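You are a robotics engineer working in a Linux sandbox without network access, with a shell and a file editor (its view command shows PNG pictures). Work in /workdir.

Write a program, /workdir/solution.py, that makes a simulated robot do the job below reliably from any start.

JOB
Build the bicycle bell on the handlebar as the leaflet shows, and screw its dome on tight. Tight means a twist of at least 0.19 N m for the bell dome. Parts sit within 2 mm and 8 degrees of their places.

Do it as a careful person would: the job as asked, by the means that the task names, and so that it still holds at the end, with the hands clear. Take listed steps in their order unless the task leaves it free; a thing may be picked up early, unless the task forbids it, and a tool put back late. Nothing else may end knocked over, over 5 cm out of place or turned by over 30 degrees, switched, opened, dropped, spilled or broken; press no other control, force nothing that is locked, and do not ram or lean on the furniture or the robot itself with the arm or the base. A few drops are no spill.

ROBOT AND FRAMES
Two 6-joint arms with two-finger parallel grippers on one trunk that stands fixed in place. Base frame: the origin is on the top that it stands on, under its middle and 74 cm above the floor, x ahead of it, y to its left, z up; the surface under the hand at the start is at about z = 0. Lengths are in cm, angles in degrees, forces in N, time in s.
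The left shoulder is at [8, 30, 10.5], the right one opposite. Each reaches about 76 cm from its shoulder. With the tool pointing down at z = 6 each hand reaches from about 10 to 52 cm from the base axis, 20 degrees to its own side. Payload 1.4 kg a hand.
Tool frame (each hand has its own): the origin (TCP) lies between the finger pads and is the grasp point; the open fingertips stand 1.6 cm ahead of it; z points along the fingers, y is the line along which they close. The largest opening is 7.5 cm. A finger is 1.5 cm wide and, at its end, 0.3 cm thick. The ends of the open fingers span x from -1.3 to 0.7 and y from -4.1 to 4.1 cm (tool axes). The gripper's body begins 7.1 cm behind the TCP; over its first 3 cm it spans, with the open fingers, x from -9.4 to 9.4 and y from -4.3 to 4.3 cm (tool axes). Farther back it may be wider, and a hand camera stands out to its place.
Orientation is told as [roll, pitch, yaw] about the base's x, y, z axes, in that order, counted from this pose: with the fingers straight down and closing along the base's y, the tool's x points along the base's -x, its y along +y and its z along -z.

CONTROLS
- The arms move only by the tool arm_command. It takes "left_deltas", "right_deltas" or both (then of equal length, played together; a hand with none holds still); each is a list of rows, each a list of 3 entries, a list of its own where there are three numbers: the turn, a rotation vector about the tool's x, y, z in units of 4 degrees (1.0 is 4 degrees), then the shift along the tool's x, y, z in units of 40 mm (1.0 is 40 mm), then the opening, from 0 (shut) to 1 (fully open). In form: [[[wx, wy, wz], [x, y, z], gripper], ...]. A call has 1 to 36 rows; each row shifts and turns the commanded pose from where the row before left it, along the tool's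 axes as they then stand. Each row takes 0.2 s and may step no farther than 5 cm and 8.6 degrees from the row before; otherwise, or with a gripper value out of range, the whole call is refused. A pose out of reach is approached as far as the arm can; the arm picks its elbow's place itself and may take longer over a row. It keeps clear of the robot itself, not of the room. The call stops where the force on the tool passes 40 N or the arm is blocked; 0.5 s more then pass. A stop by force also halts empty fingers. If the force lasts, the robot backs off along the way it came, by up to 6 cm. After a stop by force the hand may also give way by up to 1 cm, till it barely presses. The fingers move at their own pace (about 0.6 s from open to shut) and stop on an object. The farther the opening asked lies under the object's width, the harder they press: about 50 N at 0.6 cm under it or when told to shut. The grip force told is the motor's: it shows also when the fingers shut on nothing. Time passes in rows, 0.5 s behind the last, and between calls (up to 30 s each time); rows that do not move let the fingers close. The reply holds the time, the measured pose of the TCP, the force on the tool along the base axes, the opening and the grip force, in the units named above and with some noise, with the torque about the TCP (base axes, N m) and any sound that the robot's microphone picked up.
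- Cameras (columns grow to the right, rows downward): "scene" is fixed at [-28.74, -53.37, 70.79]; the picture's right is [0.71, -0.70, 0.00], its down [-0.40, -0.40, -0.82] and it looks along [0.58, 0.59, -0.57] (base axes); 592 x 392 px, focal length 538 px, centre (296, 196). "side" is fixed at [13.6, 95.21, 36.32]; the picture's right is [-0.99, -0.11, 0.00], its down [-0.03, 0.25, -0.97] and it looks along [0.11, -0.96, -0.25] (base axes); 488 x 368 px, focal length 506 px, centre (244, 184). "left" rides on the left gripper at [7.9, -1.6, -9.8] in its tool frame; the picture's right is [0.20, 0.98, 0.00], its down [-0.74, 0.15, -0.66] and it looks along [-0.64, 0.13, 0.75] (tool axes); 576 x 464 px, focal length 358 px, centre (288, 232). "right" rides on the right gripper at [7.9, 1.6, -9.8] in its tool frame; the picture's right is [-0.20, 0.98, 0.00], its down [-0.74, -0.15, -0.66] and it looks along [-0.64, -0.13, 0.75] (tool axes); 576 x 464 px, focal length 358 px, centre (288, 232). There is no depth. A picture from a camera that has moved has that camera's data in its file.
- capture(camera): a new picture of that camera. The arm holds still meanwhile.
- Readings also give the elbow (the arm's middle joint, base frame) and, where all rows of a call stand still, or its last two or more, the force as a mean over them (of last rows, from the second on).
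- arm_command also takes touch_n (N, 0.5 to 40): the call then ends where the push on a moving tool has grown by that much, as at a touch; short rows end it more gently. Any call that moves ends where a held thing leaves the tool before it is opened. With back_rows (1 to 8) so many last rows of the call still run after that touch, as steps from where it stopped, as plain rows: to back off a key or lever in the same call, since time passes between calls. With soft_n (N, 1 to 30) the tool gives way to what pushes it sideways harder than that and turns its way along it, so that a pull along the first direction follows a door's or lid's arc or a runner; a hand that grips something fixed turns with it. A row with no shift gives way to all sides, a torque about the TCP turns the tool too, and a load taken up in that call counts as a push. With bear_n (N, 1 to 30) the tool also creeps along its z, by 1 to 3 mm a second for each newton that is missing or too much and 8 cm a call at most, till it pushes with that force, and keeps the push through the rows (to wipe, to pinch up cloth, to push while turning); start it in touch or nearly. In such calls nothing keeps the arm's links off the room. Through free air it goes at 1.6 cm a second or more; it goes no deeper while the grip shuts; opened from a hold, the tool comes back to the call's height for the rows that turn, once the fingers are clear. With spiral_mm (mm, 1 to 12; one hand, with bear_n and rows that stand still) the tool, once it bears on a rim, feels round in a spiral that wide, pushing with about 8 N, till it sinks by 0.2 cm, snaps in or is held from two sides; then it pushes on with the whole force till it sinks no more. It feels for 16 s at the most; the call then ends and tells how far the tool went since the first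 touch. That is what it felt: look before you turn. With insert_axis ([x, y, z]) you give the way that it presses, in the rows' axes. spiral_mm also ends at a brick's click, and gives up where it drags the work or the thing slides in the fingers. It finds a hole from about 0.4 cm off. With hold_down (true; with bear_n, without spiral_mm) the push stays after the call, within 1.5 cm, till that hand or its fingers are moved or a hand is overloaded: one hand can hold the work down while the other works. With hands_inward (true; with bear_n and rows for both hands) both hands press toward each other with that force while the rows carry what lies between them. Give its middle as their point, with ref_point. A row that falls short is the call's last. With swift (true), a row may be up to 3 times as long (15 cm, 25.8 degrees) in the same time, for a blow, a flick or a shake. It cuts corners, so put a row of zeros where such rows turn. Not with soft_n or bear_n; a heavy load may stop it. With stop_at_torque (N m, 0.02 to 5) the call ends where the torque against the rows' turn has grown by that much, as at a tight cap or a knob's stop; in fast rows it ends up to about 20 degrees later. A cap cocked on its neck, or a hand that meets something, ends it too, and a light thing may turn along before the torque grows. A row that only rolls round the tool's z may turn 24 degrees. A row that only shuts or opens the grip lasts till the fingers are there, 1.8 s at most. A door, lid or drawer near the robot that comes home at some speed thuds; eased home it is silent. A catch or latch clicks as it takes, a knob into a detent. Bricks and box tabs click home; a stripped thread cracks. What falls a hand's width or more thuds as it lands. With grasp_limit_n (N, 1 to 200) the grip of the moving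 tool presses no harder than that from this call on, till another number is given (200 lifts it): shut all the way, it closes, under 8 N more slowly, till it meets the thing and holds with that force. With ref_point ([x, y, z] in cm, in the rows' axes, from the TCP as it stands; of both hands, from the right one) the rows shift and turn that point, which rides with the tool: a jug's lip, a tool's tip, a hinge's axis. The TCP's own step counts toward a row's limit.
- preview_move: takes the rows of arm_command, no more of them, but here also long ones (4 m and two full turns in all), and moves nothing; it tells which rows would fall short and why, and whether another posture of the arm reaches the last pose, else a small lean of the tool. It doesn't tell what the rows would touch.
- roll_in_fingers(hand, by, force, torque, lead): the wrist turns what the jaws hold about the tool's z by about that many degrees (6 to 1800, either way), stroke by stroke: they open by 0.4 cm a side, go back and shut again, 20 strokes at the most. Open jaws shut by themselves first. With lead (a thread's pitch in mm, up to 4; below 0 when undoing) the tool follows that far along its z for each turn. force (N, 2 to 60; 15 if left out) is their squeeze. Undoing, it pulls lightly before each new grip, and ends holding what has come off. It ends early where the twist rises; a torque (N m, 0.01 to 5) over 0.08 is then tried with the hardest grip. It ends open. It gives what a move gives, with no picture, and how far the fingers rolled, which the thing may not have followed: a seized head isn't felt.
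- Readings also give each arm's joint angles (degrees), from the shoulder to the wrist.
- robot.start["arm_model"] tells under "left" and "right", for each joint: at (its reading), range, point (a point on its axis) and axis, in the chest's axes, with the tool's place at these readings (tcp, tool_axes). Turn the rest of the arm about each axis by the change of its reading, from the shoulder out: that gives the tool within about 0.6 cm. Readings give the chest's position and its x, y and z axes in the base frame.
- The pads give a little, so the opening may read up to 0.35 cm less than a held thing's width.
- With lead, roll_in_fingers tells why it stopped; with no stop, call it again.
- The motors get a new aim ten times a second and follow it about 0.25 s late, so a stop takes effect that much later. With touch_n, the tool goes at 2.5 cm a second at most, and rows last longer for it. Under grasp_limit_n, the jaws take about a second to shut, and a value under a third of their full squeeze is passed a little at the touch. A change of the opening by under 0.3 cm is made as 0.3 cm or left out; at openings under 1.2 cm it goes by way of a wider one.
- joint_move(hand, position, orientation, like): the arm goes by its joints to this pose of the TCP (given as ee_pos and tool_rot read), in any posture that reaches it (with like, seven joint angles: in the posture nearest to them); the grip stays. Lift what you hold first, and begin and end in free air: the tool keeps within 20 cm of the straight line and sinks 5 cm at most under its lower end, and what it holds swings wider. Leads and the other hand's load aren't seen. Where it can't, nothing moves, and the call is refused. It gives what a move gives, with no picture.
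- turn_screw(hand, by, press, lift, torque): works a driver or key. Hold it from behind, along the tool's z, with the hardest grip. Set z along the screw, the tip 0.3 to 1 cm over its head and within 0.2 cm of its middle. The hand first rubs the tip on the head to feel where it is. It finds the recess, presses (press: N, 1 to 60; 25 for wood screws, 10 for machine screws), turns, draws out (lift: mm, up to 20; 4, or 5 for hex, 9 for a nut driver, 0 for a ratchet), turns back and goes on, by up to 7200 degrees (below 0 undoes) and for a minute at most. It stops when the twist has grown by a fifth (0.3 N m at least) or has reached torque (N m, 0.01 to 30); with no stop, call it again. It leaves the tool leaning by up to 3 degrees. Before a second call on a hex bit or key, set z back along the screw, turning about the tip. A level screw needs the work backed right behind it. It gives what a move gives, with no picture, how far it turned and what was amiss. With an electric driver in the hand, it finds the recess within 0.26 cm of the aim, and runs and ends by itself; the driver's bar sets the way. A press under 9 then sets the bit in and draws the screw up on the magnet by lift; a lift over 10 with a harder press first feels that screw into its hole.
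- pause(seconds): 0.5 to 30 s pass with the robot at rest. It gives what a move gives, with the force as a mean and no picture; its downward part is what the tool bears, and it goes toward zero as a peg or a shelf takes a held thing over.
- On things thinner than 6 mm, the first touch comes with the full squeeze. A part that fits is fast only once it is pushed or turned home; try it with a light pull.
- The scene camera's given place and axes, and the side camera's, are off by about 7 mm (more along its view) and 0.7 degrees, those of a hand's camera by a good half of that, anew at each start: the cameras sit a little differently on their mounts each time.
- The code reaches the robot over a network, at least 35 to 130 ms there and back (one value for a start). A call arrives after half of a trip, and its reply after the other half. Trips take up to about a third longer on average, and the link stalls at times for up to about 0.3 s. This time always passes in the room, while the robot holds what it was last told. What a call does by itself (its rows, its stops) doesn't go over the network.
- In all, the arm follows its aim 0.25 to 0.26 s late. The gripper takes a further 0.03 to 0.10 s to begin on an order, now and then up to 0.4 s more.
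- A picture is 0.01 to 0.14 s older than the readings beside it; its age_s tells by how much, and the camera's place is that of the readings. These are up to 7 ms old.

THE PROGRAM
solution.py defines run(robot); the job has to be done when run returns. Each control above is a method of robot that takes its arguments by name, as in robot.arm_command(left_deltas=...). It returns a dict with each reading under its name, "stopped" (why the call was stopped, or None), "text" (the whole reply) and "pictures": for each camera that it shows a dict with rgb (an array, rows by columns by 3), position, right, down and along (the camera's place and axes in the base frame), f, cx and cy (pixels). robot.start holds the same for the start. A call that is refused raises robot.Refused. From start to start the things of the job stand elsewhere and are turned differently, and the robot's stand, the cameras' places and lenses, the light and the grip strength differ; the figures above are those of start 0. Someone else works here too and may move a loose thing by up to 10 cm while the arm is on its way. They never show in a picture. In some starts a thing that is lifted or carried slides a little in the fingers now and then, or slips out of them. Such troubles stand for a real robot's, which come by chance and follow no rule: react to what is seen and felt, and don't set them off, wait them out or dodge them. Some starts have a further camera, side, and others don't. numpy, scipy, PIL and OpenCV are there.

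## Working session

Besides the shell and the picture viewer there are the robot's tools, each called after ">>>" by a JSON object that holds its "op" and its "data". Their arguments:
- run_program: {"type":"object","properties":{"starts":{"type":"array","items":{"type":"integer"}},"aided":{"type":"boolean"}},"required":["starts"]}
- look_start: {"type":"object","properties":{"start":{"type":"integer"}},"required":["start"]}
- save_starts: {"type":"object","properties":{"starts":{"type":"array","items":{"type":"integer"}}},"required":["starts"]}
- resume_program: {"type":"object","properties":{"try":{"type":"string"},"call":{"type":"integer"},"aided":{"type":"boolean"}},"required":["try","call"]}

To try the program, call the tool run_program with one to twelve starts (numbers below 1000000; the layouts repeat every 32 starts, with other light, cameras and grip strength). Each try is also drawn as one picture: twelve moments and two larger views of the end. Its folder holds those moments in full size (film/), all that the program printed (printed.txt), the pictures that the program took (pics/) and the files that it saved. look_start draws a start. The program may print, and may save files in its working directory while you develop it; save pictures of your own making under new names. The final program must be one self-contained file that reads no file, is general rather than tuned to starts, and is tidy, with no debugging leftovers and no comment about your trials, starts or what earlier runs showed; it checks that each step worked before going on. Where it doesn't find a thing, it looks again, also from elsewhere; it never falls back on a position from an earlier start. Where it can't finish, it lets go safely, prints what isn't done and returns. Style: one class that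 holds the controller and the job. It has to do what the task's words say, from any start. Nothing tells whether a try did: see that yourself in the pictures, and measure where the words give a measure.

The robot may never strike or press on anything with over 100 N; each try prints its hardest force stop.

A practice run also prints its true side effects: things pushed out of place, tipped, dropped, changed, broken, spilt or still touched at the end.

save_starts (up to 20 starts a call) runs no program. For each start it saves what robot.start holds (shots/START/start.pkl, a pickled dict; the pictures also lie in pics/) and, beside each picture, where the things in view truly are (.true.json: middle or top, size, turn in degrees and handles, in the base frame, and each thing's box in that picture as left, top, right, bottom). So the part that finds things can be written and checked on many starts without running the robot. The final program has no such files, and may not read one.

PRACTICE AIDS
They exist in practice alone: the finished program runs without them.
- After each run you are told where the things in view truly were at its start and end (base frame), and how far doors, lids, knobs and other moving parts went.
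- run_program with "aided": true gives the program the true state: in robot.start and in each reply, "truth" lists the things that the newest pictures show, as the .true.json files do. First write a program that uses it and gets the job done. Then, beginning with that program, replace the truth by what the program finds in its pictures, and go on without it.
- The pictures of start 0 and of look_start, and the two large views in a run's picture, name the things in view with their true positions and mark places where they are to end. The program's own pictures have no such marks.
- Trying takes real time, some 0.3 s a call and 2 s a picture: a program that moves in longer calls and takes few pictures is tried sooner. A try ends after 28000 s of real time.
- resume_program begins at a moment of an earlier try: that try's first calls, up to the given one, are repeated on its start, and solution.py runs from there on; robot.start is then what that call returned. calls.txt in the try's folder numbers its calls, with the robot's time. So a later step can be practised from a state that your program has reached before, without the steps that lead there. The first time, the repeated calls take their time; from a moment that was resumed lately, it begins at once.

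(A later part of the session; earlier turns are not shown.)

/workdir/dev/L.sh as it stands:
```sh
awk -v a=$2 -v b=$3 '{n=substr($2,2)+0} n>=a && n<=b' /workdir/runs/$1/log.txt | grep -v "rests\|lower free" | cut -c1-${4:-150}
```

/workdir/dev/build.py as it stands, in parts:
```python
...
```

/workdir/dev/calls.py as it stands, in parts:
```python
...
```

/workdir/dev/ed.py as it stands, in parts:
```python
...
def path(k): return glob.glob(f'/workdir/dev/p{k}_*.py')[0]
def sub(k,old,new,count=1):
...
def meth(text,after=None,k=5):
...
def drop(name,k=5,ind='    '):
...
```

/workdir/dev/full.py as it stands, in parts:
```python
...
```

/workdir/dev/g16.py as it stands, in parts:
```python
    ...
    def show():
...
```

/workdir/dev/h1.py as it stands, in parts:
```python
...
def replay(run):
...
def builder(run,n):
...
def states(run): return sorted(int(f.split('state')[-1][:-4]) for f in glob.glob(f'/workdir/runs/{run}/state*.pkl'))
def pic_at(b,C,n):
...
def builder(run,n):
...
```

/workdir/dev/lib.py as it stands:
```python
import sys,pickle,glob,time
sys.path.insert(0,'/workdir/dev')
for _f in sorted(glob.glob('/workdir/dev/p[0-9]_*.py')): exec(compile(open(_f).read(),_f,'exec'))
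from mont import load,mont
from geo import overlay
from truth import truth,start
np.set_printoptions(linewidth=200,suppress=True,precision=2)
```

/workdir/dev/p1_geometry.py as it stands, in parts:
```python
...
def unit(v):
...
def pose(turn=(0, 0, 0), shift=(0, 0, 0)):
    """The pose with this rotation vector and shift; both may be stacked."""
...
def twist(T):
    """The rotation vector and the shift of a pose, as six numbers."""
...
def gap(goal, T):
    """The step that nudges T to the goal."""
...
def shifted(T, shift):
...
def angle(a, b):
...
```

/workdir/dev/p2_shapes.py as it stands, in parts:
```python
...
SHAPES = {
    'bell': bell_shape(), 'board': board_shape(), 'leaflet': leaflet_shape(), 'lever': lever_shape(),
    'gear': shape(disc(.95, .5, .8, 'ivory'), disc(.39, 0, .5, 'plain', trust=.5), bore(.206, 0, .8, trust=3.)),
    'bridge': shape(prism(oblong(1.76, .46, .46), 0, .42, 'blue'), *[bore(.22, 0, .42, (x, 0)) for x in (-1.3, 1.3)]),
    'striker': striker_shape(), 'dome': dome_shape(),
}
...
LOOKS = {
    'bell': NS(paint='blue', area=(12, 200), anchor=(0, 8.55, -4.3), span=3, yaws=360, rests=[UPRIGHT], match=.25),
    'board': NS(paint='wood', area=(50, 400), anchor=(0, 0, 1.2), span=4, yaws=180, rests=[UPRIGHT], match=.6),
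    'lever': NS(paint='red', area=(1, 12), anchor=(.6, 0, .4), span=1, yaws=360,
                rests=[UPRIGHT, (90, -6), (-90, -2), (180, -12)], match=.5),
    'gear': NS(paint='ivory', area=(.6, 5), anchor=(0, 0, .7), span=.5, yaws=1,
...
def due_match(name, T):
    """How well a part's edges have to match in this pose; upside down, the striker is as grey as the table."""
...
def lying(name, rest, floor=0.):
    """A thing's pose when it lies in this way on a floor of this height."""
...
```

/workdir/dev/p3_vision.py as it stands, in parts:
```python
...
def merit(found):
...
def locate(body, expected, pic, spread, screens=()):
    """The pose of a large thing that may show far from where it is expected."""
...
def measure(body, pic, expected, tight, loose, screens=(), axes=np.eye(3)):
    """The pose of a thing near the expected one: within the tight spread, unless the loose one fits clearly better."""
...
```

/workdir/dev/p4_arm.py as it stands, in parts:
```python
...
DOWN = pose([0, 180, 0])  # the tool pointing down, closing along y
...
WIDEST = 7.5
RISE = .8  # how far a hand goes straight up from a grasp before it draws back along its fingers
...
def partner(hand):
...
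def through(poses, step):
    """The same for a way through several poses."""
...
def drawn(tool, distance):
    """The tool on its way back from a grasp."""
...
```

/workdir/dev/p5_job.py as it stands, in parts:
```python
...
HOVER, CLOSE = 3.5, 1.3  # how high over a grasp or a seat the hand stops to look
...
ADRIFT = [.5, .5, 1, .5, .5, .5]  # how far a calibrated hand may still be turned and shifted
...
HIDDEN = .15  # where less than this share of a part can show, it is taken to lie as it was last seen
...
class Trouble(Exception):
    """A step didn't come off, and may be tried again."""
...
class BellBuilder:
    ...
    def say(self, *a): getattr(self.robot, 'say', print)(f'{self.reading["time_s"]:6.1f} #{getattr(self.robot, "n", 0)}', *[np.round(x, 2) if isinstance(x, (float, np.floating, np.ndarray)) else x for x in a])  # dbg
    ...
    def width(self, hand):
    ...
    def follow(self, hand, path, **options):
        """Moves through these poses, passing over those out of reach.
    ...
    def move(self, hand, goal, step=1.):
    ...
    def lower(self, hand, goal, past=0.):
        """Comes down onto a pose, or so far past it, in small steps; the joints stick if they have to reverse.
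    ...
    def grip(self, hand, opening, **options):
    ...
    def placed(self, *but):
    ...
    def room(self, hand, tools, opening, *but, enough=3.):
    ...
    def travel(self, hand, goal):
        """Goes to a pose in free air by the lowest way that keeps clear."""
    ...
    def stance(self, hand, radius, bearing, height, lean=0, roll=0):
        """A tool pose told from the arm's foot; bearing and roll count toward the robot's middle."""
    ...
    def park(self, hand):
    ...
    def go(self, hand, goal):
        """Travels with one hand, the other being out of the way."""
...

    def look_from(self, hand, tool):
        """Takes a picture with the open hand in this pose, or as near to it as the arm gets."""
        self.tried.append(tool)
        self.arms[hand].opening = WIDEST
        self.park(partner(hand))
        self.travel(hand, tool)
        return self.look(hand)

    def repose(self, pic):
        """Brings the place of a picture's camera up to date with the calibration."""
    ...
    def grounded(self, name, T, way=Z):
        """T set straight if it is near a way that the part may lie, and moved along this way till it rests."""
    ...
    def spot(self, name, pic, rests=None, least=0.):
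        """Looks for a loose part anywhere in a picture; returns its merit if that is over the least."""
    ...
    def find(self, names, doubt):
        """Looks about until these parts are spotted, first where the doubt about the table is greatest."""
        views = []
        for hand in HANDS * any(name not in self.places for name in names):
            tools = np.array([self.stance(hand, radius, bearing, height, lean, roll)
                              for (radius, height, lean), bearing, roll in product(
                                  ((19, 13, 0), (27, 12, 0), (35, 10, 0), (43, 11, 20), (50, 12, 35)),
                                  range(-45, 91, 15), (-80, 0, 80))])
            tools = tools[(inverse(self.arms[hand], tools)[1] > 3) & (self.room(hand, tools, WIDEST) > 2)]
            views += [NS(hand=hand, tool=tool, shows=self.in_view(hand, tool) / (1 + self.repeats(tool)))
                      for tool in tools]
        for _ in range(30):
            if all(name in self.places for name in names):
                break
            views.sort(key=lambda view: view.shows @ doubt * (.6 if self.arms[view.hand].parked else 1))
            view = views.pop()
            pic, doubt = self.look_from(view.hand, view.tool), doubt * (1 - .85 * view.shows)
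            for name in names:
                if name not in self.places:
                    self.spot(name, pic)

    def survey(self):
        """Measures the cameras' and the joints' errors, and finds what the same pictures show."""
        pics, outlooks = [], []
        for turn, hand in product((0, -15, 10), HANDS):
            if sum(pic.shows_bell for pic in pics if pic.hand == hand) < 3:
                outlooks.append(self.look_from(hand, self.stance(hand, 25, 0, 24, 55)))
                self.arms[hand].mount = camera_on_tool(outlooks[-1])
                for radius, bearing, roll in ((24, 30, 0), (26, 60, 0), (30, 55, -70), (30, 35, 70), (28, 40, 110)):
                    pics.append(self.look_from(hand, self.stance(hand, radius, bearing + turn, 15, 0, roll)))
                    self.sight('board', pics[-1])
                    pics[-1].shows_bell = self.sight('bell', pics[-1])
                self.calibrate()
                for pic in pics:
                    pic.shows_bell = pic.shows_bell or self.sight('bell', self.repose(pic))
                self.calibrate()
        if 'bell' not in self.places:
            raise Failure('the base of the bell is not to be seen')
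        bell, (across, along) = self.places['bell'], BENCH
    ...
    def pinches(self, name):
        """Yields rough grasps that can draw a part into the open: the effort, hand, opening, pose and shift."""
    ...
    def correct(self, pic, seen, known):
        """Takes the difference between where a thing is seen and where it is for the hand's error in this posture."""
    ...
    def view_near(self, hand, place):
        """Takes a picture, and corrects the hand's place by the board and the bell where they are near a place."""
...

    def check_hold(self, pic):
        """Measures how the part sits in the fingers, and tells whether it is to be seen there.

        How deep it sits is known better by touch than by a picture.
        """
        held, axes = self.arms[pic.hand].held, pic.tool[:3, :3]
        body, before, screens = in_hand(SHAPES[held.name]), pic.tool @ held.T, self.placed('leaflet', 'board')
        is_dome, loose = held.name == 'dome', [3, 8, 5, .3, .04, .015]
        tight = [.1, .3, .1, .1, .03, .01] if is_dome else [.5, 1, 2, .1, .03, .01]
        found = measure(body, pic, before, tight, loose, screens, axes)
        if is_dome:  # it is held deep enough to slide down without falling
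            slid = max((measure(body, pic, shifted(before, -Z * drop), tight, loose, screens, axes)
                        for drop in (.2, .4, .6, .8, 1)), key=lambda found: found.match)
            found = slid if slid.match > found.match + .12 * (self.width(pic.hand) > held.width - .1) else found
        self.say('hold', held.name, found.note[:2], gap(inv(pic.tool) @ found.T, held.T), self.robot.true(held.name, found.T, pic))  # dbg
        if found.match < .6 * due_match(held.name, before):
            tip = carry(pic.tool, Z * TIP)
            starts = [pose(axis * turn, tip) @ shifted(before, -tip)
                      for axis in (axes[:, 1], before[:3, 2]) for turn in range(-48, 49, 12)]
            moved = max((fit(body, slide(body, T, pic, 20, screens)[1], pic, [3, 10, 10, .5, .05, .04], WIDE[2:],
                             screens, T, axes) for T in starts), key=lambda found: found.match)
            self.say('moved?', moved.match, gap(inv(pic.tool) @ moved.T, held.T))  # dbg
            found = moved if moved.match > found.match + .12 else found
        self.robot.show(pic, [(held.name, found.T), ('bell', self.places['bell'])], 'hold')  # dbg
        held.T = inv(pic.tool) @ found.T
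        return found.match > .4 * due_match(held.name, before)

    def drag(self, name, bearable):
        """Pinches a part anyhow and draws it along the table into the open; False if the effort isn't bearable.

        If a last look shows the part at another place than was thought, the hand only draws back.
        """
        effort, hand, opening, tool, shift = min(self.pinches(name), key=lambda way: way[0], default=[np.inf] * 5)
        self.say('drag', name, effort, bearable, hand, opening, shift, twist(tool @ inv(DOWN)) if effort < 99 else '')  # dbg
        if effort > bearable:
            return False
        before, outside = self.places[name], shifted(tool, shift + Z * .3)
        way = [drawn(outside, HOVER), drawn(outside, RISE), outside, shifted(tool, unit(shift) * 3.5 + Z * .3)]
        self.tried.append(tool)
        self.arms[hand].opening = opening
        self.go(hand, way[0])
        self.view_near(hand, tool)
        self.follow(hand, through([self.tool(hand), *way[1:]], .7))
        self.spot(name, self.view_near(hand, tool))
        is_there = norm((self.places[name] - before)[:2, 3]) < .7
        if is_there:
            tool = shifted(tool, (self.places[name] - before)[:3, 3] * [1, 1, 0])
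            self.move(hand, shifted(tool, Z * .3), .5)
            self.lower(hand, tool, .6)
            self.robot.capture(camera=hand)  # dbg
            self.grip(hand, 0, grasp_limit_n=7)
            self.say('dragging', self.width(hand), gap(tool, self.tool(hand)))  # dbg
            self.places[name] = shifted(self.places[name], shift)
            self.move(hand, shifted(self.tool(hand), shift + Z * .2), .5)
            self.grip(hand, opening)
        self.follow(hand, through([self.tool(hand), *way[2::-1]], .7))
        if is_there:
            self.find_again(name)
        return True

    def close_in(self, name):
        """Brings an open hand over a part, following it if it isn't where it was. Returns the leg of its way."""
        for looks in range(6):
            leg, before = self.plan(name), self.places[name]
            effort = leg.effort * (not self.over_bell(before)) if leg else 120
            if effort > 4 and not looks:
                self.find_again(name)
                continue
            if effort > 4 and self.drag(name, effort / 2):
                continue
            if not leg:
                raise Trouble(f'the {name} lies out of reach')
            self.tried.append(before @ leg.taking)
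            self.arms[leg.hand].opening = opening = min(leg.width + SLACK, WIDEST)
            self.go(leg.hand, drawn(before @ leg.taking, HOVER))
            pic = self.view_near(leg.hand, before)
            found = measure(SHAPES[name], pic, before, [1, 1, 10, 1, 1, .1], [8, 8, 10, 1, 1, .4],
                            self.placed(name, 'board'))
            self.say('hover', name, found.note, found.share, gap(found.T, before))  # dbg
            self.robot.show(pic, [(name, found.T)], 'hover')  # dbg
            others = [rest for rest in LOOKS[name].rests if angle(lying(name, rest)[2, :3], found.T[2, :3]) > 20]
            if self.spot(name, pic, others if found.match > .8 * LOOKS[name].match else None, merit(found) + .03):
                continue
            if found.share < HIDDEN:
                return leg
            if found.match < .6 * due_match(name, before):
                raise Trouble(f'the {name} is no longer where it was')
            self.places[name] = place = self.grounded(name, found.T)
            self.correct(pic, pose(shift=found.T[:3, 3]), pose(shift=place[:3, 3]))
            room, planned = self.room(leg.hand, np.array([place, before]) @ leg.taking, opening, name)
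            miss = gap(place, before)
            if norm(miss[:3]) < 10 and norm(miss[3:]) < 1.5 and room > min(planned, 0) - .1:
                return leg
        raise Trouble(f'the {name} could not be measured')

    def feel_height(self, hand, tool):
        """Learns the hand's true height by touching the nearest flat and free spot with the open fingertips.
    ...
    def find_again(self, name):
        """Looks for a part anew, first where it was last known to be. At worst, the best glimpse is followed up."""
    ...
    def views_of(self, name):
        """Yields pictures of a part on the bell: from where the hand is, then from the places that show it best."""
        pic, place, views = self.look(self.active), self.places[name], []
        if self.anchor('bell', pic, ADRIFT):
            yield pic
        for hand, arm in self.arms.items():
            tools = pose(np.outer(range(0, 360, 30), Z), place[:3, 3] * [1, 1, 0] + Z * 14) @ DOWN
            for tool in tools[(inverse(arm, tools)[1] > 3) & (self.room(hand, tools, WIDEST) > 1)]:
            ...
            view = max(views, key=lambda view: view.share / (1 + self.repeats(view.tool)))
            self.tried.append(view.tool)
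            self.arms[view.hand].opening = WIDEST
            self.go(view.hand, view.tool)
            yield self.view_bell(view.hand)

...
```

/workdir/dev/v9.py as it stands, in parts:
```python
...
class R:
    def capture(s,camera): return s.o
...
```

View /tmp/a.png

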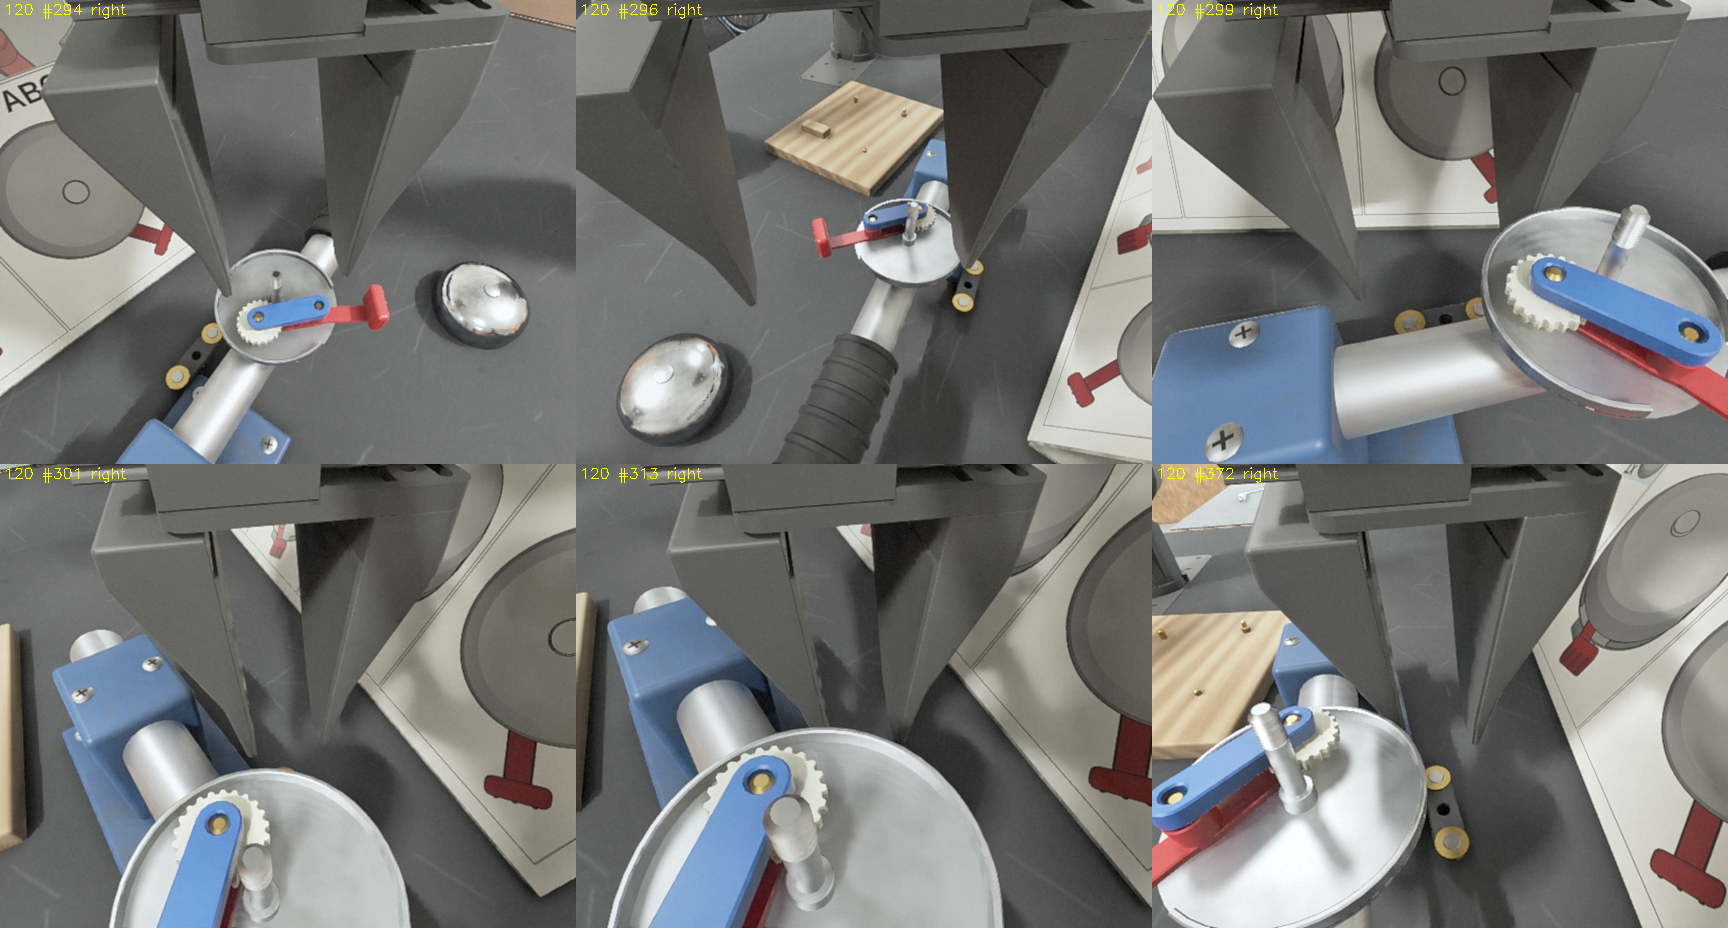

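```bash
cd /workdir/dev; python full.py 046_start425:285,288,293,300,303,305; sh L.sh 046_start425 284 308 170 | grep -v rests
```

```text
 405.6 #285 spotted striker 0.51 1.0 [ -2.94   1.69 -86.56  13.36  25.28   0.09]
 405.6 #285 no plan 72.63 69.28
 405.6 #285 drag striker 6.36 60.0 left 5.43 [6.06 3.5  0.  ] [-9.94 37.12 28.88 15.04 26.38  1.63]
 428.0 #288 anchor board 0.82 0.26 [-0.    0.    0.33 -0.19  0.01 -0.02]
 431.4 #289 TROUBLE the left hand has run into something
 437.6 #293 spotted striker 0.76 1.0 [ -5.96  -6.18 -86.65  14.15  24.48   0.34]
 437.6 #293 == check bridge
 437.6 #294 anchor bell 0.51 0.01 [-0.04 -0.   -0.16 -0.09  0.05 -0.08]
 445.1 #297 anchor bell 0.57 0.67 [-0.13  0.13  0.19 -0.    0.12 -0.05]
 445.1 #297 inspect bridge 0.92 0.65 [-1.56 -1.42  1.57 -0.01  0.02 -0.05]
 445.1 #297 == check lever
 445.1 #298 anchor bell 0.58 0.68 [ 0.01 -0.03 -0.   -0.    0.    0.  ]
 445.1 #298 inspect lever 0.82 0.55 [ 1.89 -4.   -3.52 -0.02  0.01  0.01]
 445.1 #298 == advance striker
 445.1 #298 no plan inf inf
 458.5 #300 spotted striker 0.71 0.41 [-131.06  122.73   -0.7    13.78   27.63    1.42]
 458.5 #300 no plan inf inf
 458.5 #300 drag striker 2.91 60.0 left 5.72 [6.76 1.81 0.  ] [-4.97 37.78 14.44 14.73 27.88  1.62]
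 482.3 #303 anchor board 0.86 0.28 [-0.    0.    0.05 -0.25  0.   -0.02]
 485.4 #305 anchor board 0.7 0.29 [-0.    0.    0.03 -0.08  0.01 -0.02]
 489.8 #306 TROUBLE stopped in row 3 (left hand): the force on the tool passed its limit at 40 N (the readings are from after the stop); the commanded pose is now the mea
```

View /tmp/a.png

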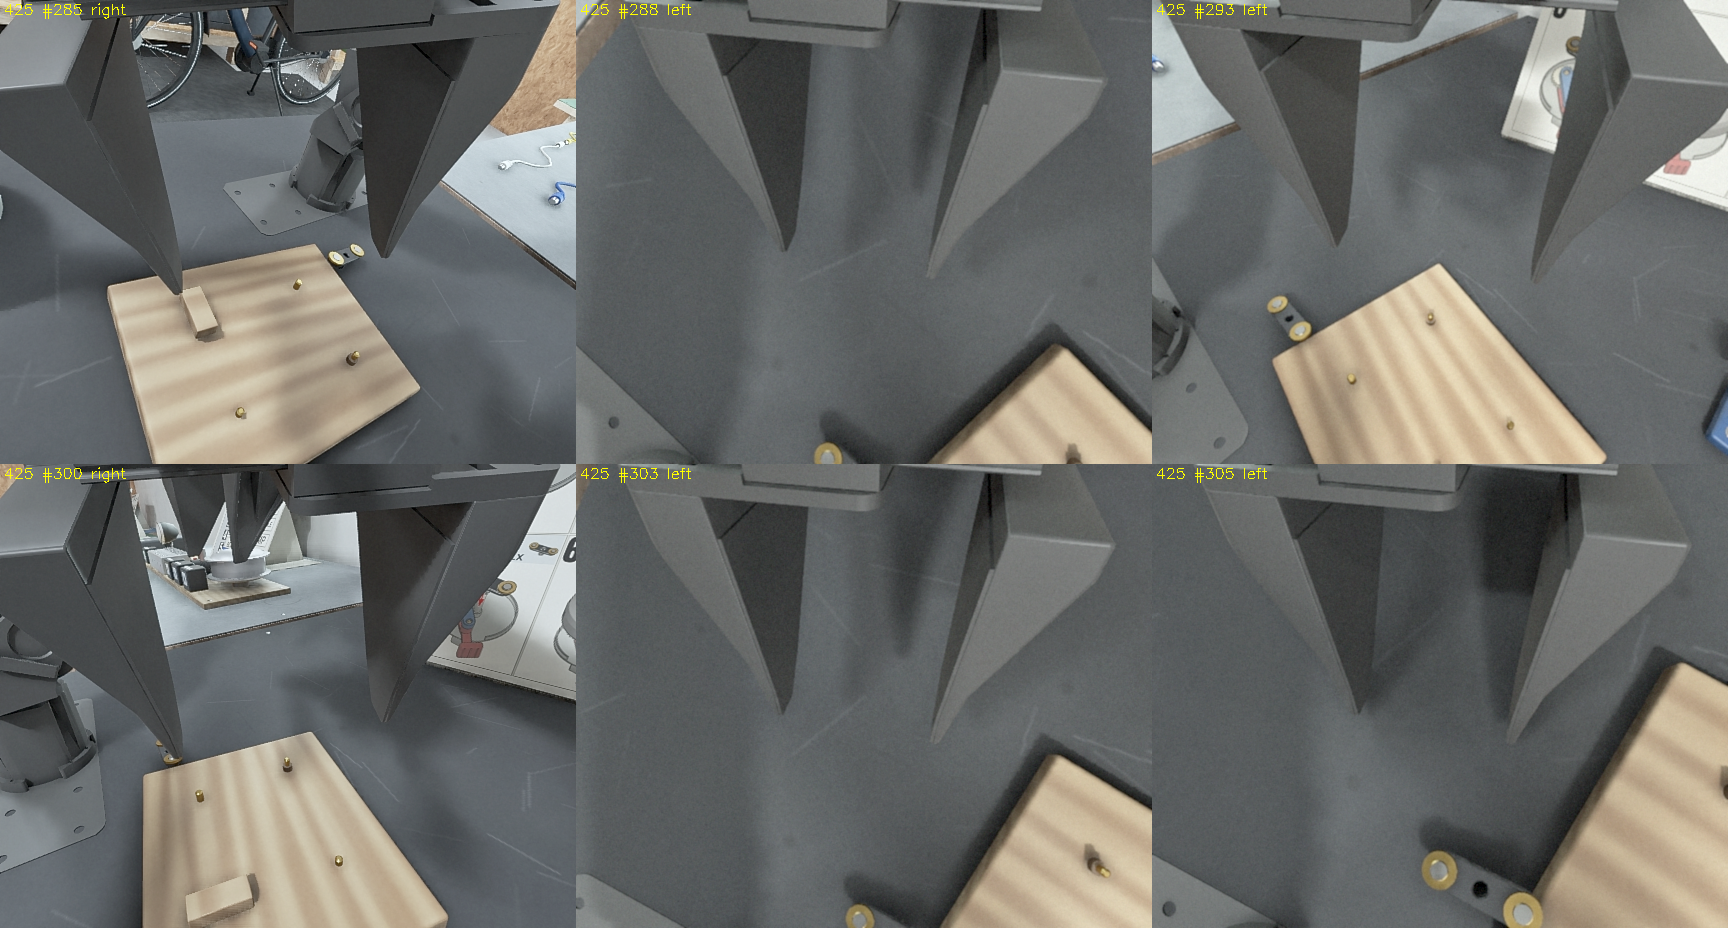

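```bash
cd /workdir/dev; cat > g27.py <<'E'
from h1 import *
for run,ns in (('046_start425',(285,293,300,305,317,322,334,339)),('046_start457',(245,250,255))):
    st,C=replay(run);S=states(run)
    for n in ns:
        b=builder(run,[s for s in S if s<=n][-1]);b.glimpses=[]
        for a in b.arms.values(): a.drift=np.eye(4)
        old=b.places.pop('striker');pic=pic_at(b,C,n);b.say=lambda *a:None
        m=b.spot('striker',pic);p0=twist(b.places['striker']) if m else None
        f=locate(SHAPES['board'],b.places['board'],pic,[.05,.05,.7,.5,.5,.1],b.placed('bell','board','leaflet'))
        f2=locate(SHAPES['board'],b.places['board'],pic,ADRIFT,b.placed('bell','board','leaflet'))
        print(run[-3:],n,pic.hand,'spot',m and round(m,2),p0,'board',round(f.match,2),round(f.share,2),gap(f.T,b.places['board'])[2:],'free',round(f2.match,2),gap(f2.T,b.places['board']))
        for ff in (f,f2):
            T0=pic.T.copy();d=b.arms[pic.hand].drift.copy();b.correct(pic,ff.T,b.places['board']);b.places.pop('striker',None);b.glimpses=[]
            m=b.spot('striker',pic);print('      ',m and round(m,2),twist(b.places['striker']) if m else [(round(g.match,2),round(g.share,2),twist(g.T).round(1)) for g in b.glimpses])
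            b.arms[pic.hand].drift=d;b.repose(pic)
print(twist(b.places['board']))
E
./py g27.py 2>&1 | sed 's/np.float64//g' | cut -c1-230
```

```text
425 285 right spot 0.51 [ -0.     0.   -86.58  13.32  25.38  -0.  ] board 0.83 0.72 [ 0.33 -0.24  0.05  0.38] free 0.91 [ 0.46  0.84  0.45 -0.23  0.06  0.35]
       0.51 [ -0.    -0.   -89.31  13.8   24.87   0.01]
       0.51 [ -0.    -0.   -89.4   13.85  24.76   0.01]
Traceback (most recent call last):
  File "/workdir/dev/g27.py", line 7, in <module>
    old=b.places.pop('striker');pic=pic_at(b,C,n);b.say=lambda *a:None
KeyError: 'striker'
```

```bash
cd /workdir/dev; sed -i "s/old=b.places.pop('striker');/b.places.pop('striker',None);/" g27.py; ./py g27.py 2>&1 | sed 's/np.float64//g' | cut -c1-250; python trk.py 046_start425 striker | head -8
```

```text
425 285 right spot 0.51 [ -0.     0.   -86.58  13.32  25.38  -0.  ] board 0.83 0.72 [ 0.33 -0.24  0.05  0.38] free 0.91 [ 0.46  0.84  0.45 -0.23  0.06  0.35]
       0.51 [ -0.    -0.   -89.31  13.8   24.87   0.01]
       0.51 [ -0.    -0.   -89.4   13.85  24.76   0.01]
425 293 left spot 0.76 [ -5.96  -6.18 -86.65  14.16  24.66   0.05] board 0.96 0.56 [-0.05  0.15  0.12 -0.09] free 0.96 [ 0.23 -0.03  0.01  0.16  0.12 -0.1 ]
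       0.76 [ -6.16  -5.94 -86.61  13.99  24.6    0.06]
       0.77 [ -6.21  -6.16 -86.66  14.    24.6    0.05]
425 300 right spot 0.45 [-131.38  123.04   -0.     13.78   27.62    1.43] board 0.86 0.55 [ 0.02 -0.13  0.36  0.29] free 0.95 [ 0.87  0.3   0.31 -0.13  0.21  0.31]
       None [((0.11), (0.81), array([  3.2,   1.5, -84.8,  14.2,  19.9,   1.7])), ((0.11), (0.81), array([  3.2,   1.5, -84.8,  14.2,  19.9,   1.7])), ((0.11), (0.81), array([  3.2,   1.5, -84.8,  14.2,  19.9,   1.7])), ((0.67), (0.38), array([ -2.2,
       None [((0.1), (0.81), array([  3.6,   2.3, -86.6,  14.2,  19.9,   1.6])), ((0.1), (0.81), array([  3.6,   2.3, -86.6,  14.2,  19.9,   1.6])), ((0.1), (0.81), array([  3.6,   2.3, -86.6,  14.2,  19.9,   1.6])), ((0.67), (0.38), array([ -2.5,  -
425 305 left spot 0.56 [-0.    0.   92.37 13.73 24.7   0.2 ] board 0.77 0.27 [ 0.08 -0.33  0.02 -0.02] free 0.82 [-0.75  0.18  0.07 -0.03 -0.27 -0.69]
       None [((0.82), (0.27), array([-2.1,  3.1, 28.7, 12.8, 22.5,  0.8])), ((0.59), (0.53), array([-4.5,  1.6, 12.1, 12.5, 25.8,  0.3])), ((0.59), (0.53), array([-4.5,  1.6, 12.1, 12.5, 25.8,  0.3]))]
       0.48 [ 0.    0.   92.09 13.38 24.93  0.  ]
425 317 right spot 0.61 [ -5.86  -2.14 -87.43  13.23  25.22   0.04] board 0.86 0.3 [-0.21 -0.36  0.19  0.24] free 0.95 [ 0.65  0.42  0.13 -0.28  0.09  0.3 ]
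       0.62 [ -5.96  -2.85 -86.8   13.71  24.78   0.04]
       0.51 [ -5.67  -1.67 -86.92  13.81  24.71   0.03]
425 322 left spot 0.59 [ -4.8   -4.62 -87.13  13.72  24.57   0.04] board 0.8 0.32 [ 0.02 -0.28 -0.01 -0.05] free 0.83 [-0.41  0.07  0.02 -0.28 -0.01  0.  ]
       0.5 [ -0.    -0.   -87.91  14.01  24.69  -0.  ]
       0.5 [ -0.    -0.   -87.88  14.    24.69  -0.01]
425 334 right spot 0.69 [ -6.22  -4.77 -86.14  13.62  25.48   0.04] board 0.96 0.26 [-0.35 -0.1   0.66  0.03] free 0.96 [ 0.01  0.19 -0.17 -0.24  0.4   0.26]
       0.69 [ -6.31  -4.7  -85.79  13.66  24.74   0.06]
       0.69 [ -6.2   -5.   -85.97  13.85  24.7    0.05]
425 339 left spot 0.55 [ -0.    -0.   -87.5   13.77  24.66   0.24] board 0.82 0.31 [ 0.1  -0.27 -0.02 -0.05] free 0.83 [-0.36  0.1   0.09 -0.27 -0.02 -0.  ]
       0.55 [ -0.    -0.   -87.74  13.99  24.66   0.07]
       0.55 [ -0.    -0.   -87.58  13.99  24.66   0.12]
457 245 right spot 0.53 [ -5.04  -4.65 -86.01  13.73  25.56   0.05] board 0.89 0.28 [-0.74 -0.24  0.35  0.33] free 0.94 [-0.03  0.45 -0.33 -0.25  0.25  0.42]
       0.54 [ -5.88  -4.54 -85.35  13.85  24.72   0.04]
       0.52 [ -5.83  -4.49 -85.56  13.94  24.68   0.05]
457 250 left spot 0.48 [ 2.09  7.96 91.85 13.54 24.54  0.17] board 0.82 0.26 [ 0.27 -0.32 -0.11 -0.  ] free 0.82 [-0.58  0.18  0.23 -0.14 -0.34 -0.52]
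       0.48 [ 2.26  7.61 91.43 13.86 24.65  0.05]
       0.48 [ 2.64  7.14 91.56 13.41 24.77  0.05]
457 255 left spot 0.56 [ -8.73  -3.93 -86.71  13.63  24.5    0.06] board 0.75 0.31 [ 0.08 -0.25 -0.07 -0.05] free 0.75 [-0.15  0.09  0.07 -0.24 -0.07 -0.04]
       0.56 [ -8.58  -3.98 -86.8   13.88  24.57   0.06]
       0.5 [ -0.    -0.   -88.49  13.97  24.69   0.21]
[ 0.    0.   82.66 17.08 14.82  0.  ]
1 ([14.4, 24.2, 0.8], 8, -88.0)
350 ([14.6, 23.1, 0.8], 13, -98.0)
351 ([20.8, 26.3, 1.0], 14, -98.0)
352 ([20.7, 26.1, 0.7], 0, -98.0)
376 ([21.4, 26.0, 3.8], 1, -98.0)
377 ([30.6, -10.9, 12.0], 2, 90.0)
378 ([30.5, -11.1, 10.9], 1, 90.0)
386 ([30.8, -10.9, 11.0], 1, 90.0)
```

```bash
cd /workdir/dev; cat > ed54.py <<'E'
from ed import *
drop('look_from')
meth('''
    def aim(self, hand, tool):
        """Brings the open hand to a pose for a picture, or as near to it as the arm gets."""
        self.tried.append(tool)
        self.arms[hand].opening = WIDEST
        self.park(partner(hand))
        self.travel(hand, tool)
''',after='look')
sub(5,'''            pic, doubt = self.look_from(view.hand, view.tool), doubt * (1 - .85 * view.shows)
''','''            self.aim(view.hand, view.tool)
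            pic = self.view_near(view.hand, pose(shift=self.table[(view.shows * doubt).argmax()]))
            doubt = doubt * (1 - .85 * view.shows)
''')
sub(5,'''                outlooks.append(self.look_from(hand, self.stance(hand, 25, 0, 24, 55)))
''','''                self.aim(hand, self.stance(hand, 25, 0, 24, 55))
                outlooks.append(self.look(hand))
''')
sub(5,'''                    pics.append(self.look_from(hand, self.stance(hand, radius, bearing + turn, 15, 0, roll)))
''','''                    self.aim(hand, self.stance(hand, radius, bearing + turn, 15, 0, roll))
                    pics.append(self.look(hand))
''')
sub(5,'''            self.tried.append(view.tool)
            self.arms[view.hand].opening = WIDEST
            self.go(view.hand, view.tool)
            yield''','''            self.aim(view.hand, view.tool)
            yield''')
meth('''
    def measure_again(self, name, pic):
        """Brings a loose part's place up to date by a picture from near by. Returns where it shows in that."""
        before, look = self.places[name], LOOKS[name]
        found = measure(SHAPES[name], pic, before, [1, 1, 10, 1, 1, .1], [8, 8, 10, 1, 1, .4],
                        self.placed(name, 'board'))
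        self.say('hover', name, found.note, found.share, gap(found.T, before))  # dbg
        self.robot.show(pic, [(name, found.T)], 'hover')  # dbg
        others = [rest for rest in look.rests if angle(lying(name, rest)[2, :3], found.T[2, :3]) > 20]
        rests = others if found.match > .8 * look.match else None
        if self.spot(name, pic, rests, merit(found) + .03) or found.share < HIDDEN:
            return self.places[name]
        if found.match < .6 * due_match(name, before):
            raise Trouble(f'the {name} is no longer where it was')
        self.places[name] = self.grounded(name, found.T)
        return found.T
''',after='check_hold')
meth('''
    def skim(self, hand, *poses):
        """Moves gently through poses just over the table."""
        if self.follow(hand, through([self.tool(hand), *poses], .5), touch_n=9):
            raise Trouble(f'the {hand} hand has run into something')
''',after='lower')
meth('''
    def drag(self, name, bearable):
        """Pinches a part anyhow and draws it along the table into the open; False if the effort isn't bearable.

        If a last look shows the part at another place than was thought, the hand only draws back.
        """
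        effort, hand, opening, tool, shift = min(self.pinches(name), key=lambda way: way[0], default=[np.inf] * 5)
        self.say('drag', name, effort, bearable, hand, opening, shift, twist(tool @ inv(DOWN)) if effort < 99 else '')  # dbg
        if effort > bearable:
            return False
        before, outside = self.places[name], shifted(tool, shift + Z * .3)
        self.tried.append(tool)
        self.arms[hand].opening = opening
        self.go(hand, drawn(outside, HOVER))
        self.view_near(hand, tool)
        self.feel_height(hand, shifted(tool, shift))
        try:
            self.skim(hand, drawn(outside, RISE), outside, shifted(tool, unit(shift) * 3.5 + Z * .3))
            self.measure_again(name, self.view_near(hand, tool))
            off = (self.places[name] - before)[:3, 3] * [1, 1, 0]
            if norm(off) > .7:
                return True
            self.skim(hand, shifted(tool, off + Z * .3))
            self.lower(hand, shifted(tool, off), .6)
            self.robot.capture(camera=hand)  # dbg
            self.grip(hand, 0, grasp_limit_n=7)
            self.say('dragging', self.width(hand), gap(tool, self.tool(hand)))  # dbg
            self.places[name] = shifted(self.places[name], shift * (self.width(hand) > .1))
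            self.move(hand, shifted(self.tool(hand), shift + Z * .2), .5)
            self.grip(hand, opening)
        finally:
            self.follow(hand, through([self.tool(hand), outside, drawn(outside, RISE), drawn(outside, HOVER)], .7))
        self.find_again(name)
        return True
''')
s=open(path(5)).read()
a=s.index("            found = measure(SHAPES[name], pic, before, [1, 1, 10, 1, 1, .1]",s.index('def close_in'));b=s.index("            room, planned = self.room(leg.hand")
s=s[:a]+'''            seen, place = self.measure_again(name, pic), self.places[name]
            self.correct(pic, pose(shift=seen[:3, 3]), pose(shift=place[:3, 3]))
'''+s[b:]
open(path(5),'w').write(s)
E
python ed54.py; python build.py; sed -n '/def close_in/,/could not be measured/p' p5_job.py; sh L.sh 046_start457 255 390 150 | grep -v rests | head -50
```

```text
2006 lines
    def close_in(self, name):
        """Brings an open hand over a part, following it if it isn't where it was. Returns the leg of its way."""
        for looks in range(6):
            leg, before = self.plan(name), self.places[name]
            effort = leg.effort * (not self.over_bell(before)) if leg else 120
            if effort > 4 and not looks:
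                self.find_again(name)
                continue
            if effort > 4 and self.drag(name, effort / 2):
                continue
            if not leg:
                raise Trouble(f'the {name} lies out of reach')
            self.tried.append(before @ leg.taking)
            self.arms[leg.hand].opening = opening = min(leg.width + SLACK, WIDEST)
            self.go(leg.hand, drawn(before @ leg.taking, HOVER))
            pic = self.view_near(leg.hand, before)
            seen, place = self.measure_again(name, pic), self.places[name]
            self.correct(pic, pose(shift=seen[:3, 3]), pose(shift=place[:3, 3]))
            room, planned = self.room(leg.hand, np.array([place, before]) @ leg.taking, opening, name)
            miss = gap(place, before)
            if norm(miss[:3]) < 10 and norm(miss[3:]) < 1.5 and room > min(planned, 0) - .1:
                return leg
        raise Trouble(f'the {name} could not be measured')
 412.0 #255 anchor board 0.73 0.32 [-0.    0.    0.05 -0.01 -0.01 -0.01]
 412.0 #255 spotted striker 0.56 1.0 [ -8.61  -3.97 -86.79  14.01  24.59   0.4 ]
 416.2 #257 lower bears [-0.98  2.77  0.55 -1.11 -0.42 -0.39] 0.21 10.7
 420.8 #260 dragging 0.0 [ 0.3  -0.37 -0.19  0.19  0.35 -0.32]
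 465.6 #275 tight route [0.81 0.81 0.81 0.81 0.81 7.91 0.81 0.81 0.81 0.81 0.81 7.91]
 652.3 #330 anchor bell 0.0 0.0 [ 0.  0. -0.  0.  0.  0.]
 657.8 #333 anchor bell 0.47 0.5 [-0.34  0.11  0.3   0.06  0.15 -0.03]
 657.8 #333 inspect striker 0.03 0.98 [-5.95  0.76 21.77  0.    0.01  1.09]
 657.8 #333 astray striker 0.06 1.0 [-10.47  -9.14  45.72  -0.78   0.96   0.71]
 675.3 #335 anchor bell 0.37 0.76 [-0.04  0.93  0.03 -0.01  0.07  0.03]
 675.3 #335 inspect striker 0.11 1.0 [ -1.53   0.82 -42.99   0.     0.     1.7 ]
 675.3 #335 astray striker 0.2 0.4 [-159.52  -82.64   -2.25   -1.18    1.53    1.47]
 692.4 #337 anchor bell 0.5 0.77 [ 0.04  0.43 -0.18 -0.03 -0.05  0.09]
 692.4 #337 inspect striker 0.05 0.98 [-4.26  0.77  3.21  0.01  0.    1.13]
 692.4 #337 astray striker 0.14 0.56 [-97.36 150.57   9.05  -1.31   1.11   2.08]
 857.8 #388 spotted striker 0.58 1.0 [ -0.92  21.95 116.06  14.08  24.29   0.86]
 857.8 #388 plan striker left stop 29 total 19.9 efforts 17.06 0.82 pick [ -2.55  25.86 -65.73  15.27  22.42   2.69] put [ 23.51  23.51 -87.75  29.5  
 857.8 #388 drag striker 61.49 8.53 left 4.78 [ 1.04  3.86 -0.  ] [   8.7     6.68 -104.73   14.14   24.28    1.76]
 877.3 #390 anchor board 0.77 0.72 [-0.    0.02  0.27 -0.19  0.    0.02]
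 877.3 #390 hover striker [  0.55   0.68 -15.69   6.06  -2.04  -0.09  -0.19   0.72] 1.0 [-16.7    6.59   0.21  -0.04  -0.27   0.71]
 877.3 #390 plan striker left stop 15 total 4.43 efforts 2.18 0.76 pick [-26.79  13.25 -66.56  15.46  23.14   2.89] put [  26.1     6.99 -148.02   15.
```

```bash
cd /workdir/dev; sh L.sh 046_start457 260 300 150 | head -30; python calls.py 046_start457 260 285 | cut -c1-120 | grep -B1 capture | grep -v '^--' | head -30
```

```text
 420.8 #260 dragging 0.0 [ 0.3  -0.37 -0.19  0.19  0.35 -0.32]
 465.6 #275 tight route [0.81 0.81 0.81 0.81 0.81 7.91 0.81 0.81 0.81 0.81 0.81 7.91]
264 arm_ l 12 [ 5.46 -3.91 -7.5 ] {} 431.0 [24.5  24.34 13.36] [-2.   2.1 64.4] F [0.2 0.4 0.1] T [-0.04  0.03 -0.01] 7.
265 capture left
266 arm_ l 9 [10.17 -1.19  0.51] {} 435.5 [19.17 15.81 13.15] [-2.1  1.5 34.5] F [ 0.1 -0.2  1.1] T [0.   0.   0.03] 7.4
267 capture left
268 arm_ l 11 [-15.     2.81  -0.61] {} 442.7 [25.75 29.18 13.21] [-1.9  1.  79.2] F [-0.7 -1.   0.5] T [0.05 0.   0.  ]
269 capture left
270 arm_ l 15 [25.58 -2.01  0.63] {} 447.0 [10.47 10.74 13.24] [-2.5  1.7  5.1] F [-0.4 -0.1  0. ] T [ 0.04 -0.01 -0.02]
271 capture left
272 arm_ l 21 [-6.39 16.56  0.77] {} 455.8 [29.11 15.43 12.25] [   0.4   -2.4 -110.7] F [ 1.5 -0.9  1. ] T [0. 0. 0.] 7.
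273 capture left
274 arm_ l 34 [ 8.01  5.51 -1.78] {} 465.6 [25.37 34.18 13.06] [-2.2  1.6 94.1] F [ 0.1 -1.1 -0.5] T [-0.02  0.01  0.01]
275 capture left
277 arm_ l 2 [0.07 0.19 0.04] {} 474.9 [14.79 12.9  12.84] [   0.2   -2.7 -140.7] F [-1.   0.7  0.3] T [ 0.04  0.01 -0.0
278 capture left
279 arm_ l 14 [-20.33   9.25   6.14] {} 482.3 [ 16.4  -12.06  11.44] [ -2.4 -20.9 -75.8] F [-0.6  0.8 -0.2] T [0.06 0.01
280 capture left
281 arm_ l 18 [ 7.76 19.45  0.83] {} 486.7 [40.37 -6.97 12.52] [  35.6   -8.3 -128.7] F [-0.2  0.   0. ] T [ 0.01  0.04 
282 capture left
283 arm_ l 17 [-14.07 -15.92   0.53] {} 490.9 [ 18.46 -18.76  11.87] [ -1.9 -35.8 -75.4] F [ 0.5  0.3 -0.3] T [0.02 0.04
284 capture left
```

```bash
cd /workdir/dev; python full.py 046_start457:255,258,263,265,267,269,271,273,388
```

```text
Traceback (most recent call last):
  File "/workdir/dev/full.py", line 8, in <module>
    _,kw,o=C[n-1-off];h=kw['camera'];rgb=o['pictures'][h]['rgb']
                        ~~^^^^^^^^^^
KeyError: 'camera'
```

View /tmp/a.png

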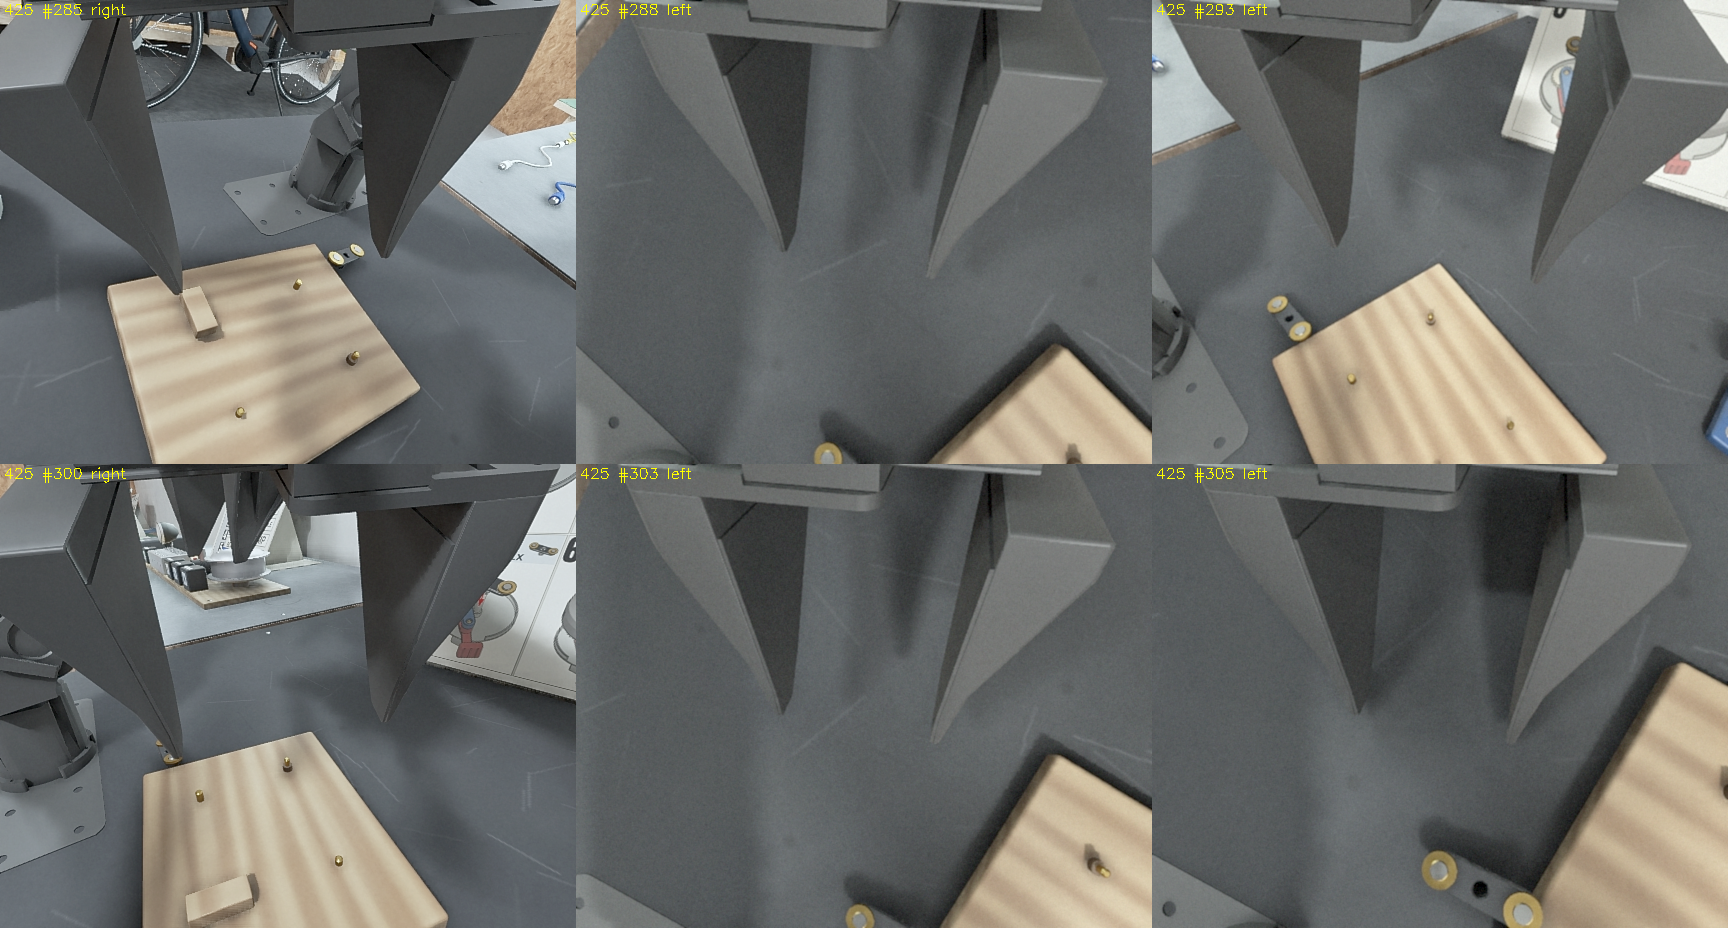

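```bash
cd /workdir/dev; sed -i "s/^        _,kw,o=C\[n-1-off\]/        while C[n-1-off][0]!='capture': n+=1\n        _,kw,o=C[n-1-off]/" full.py; python full.py 046_start457:255,258,265,267,269,271,273,275,388
```

```text
(no output)
```

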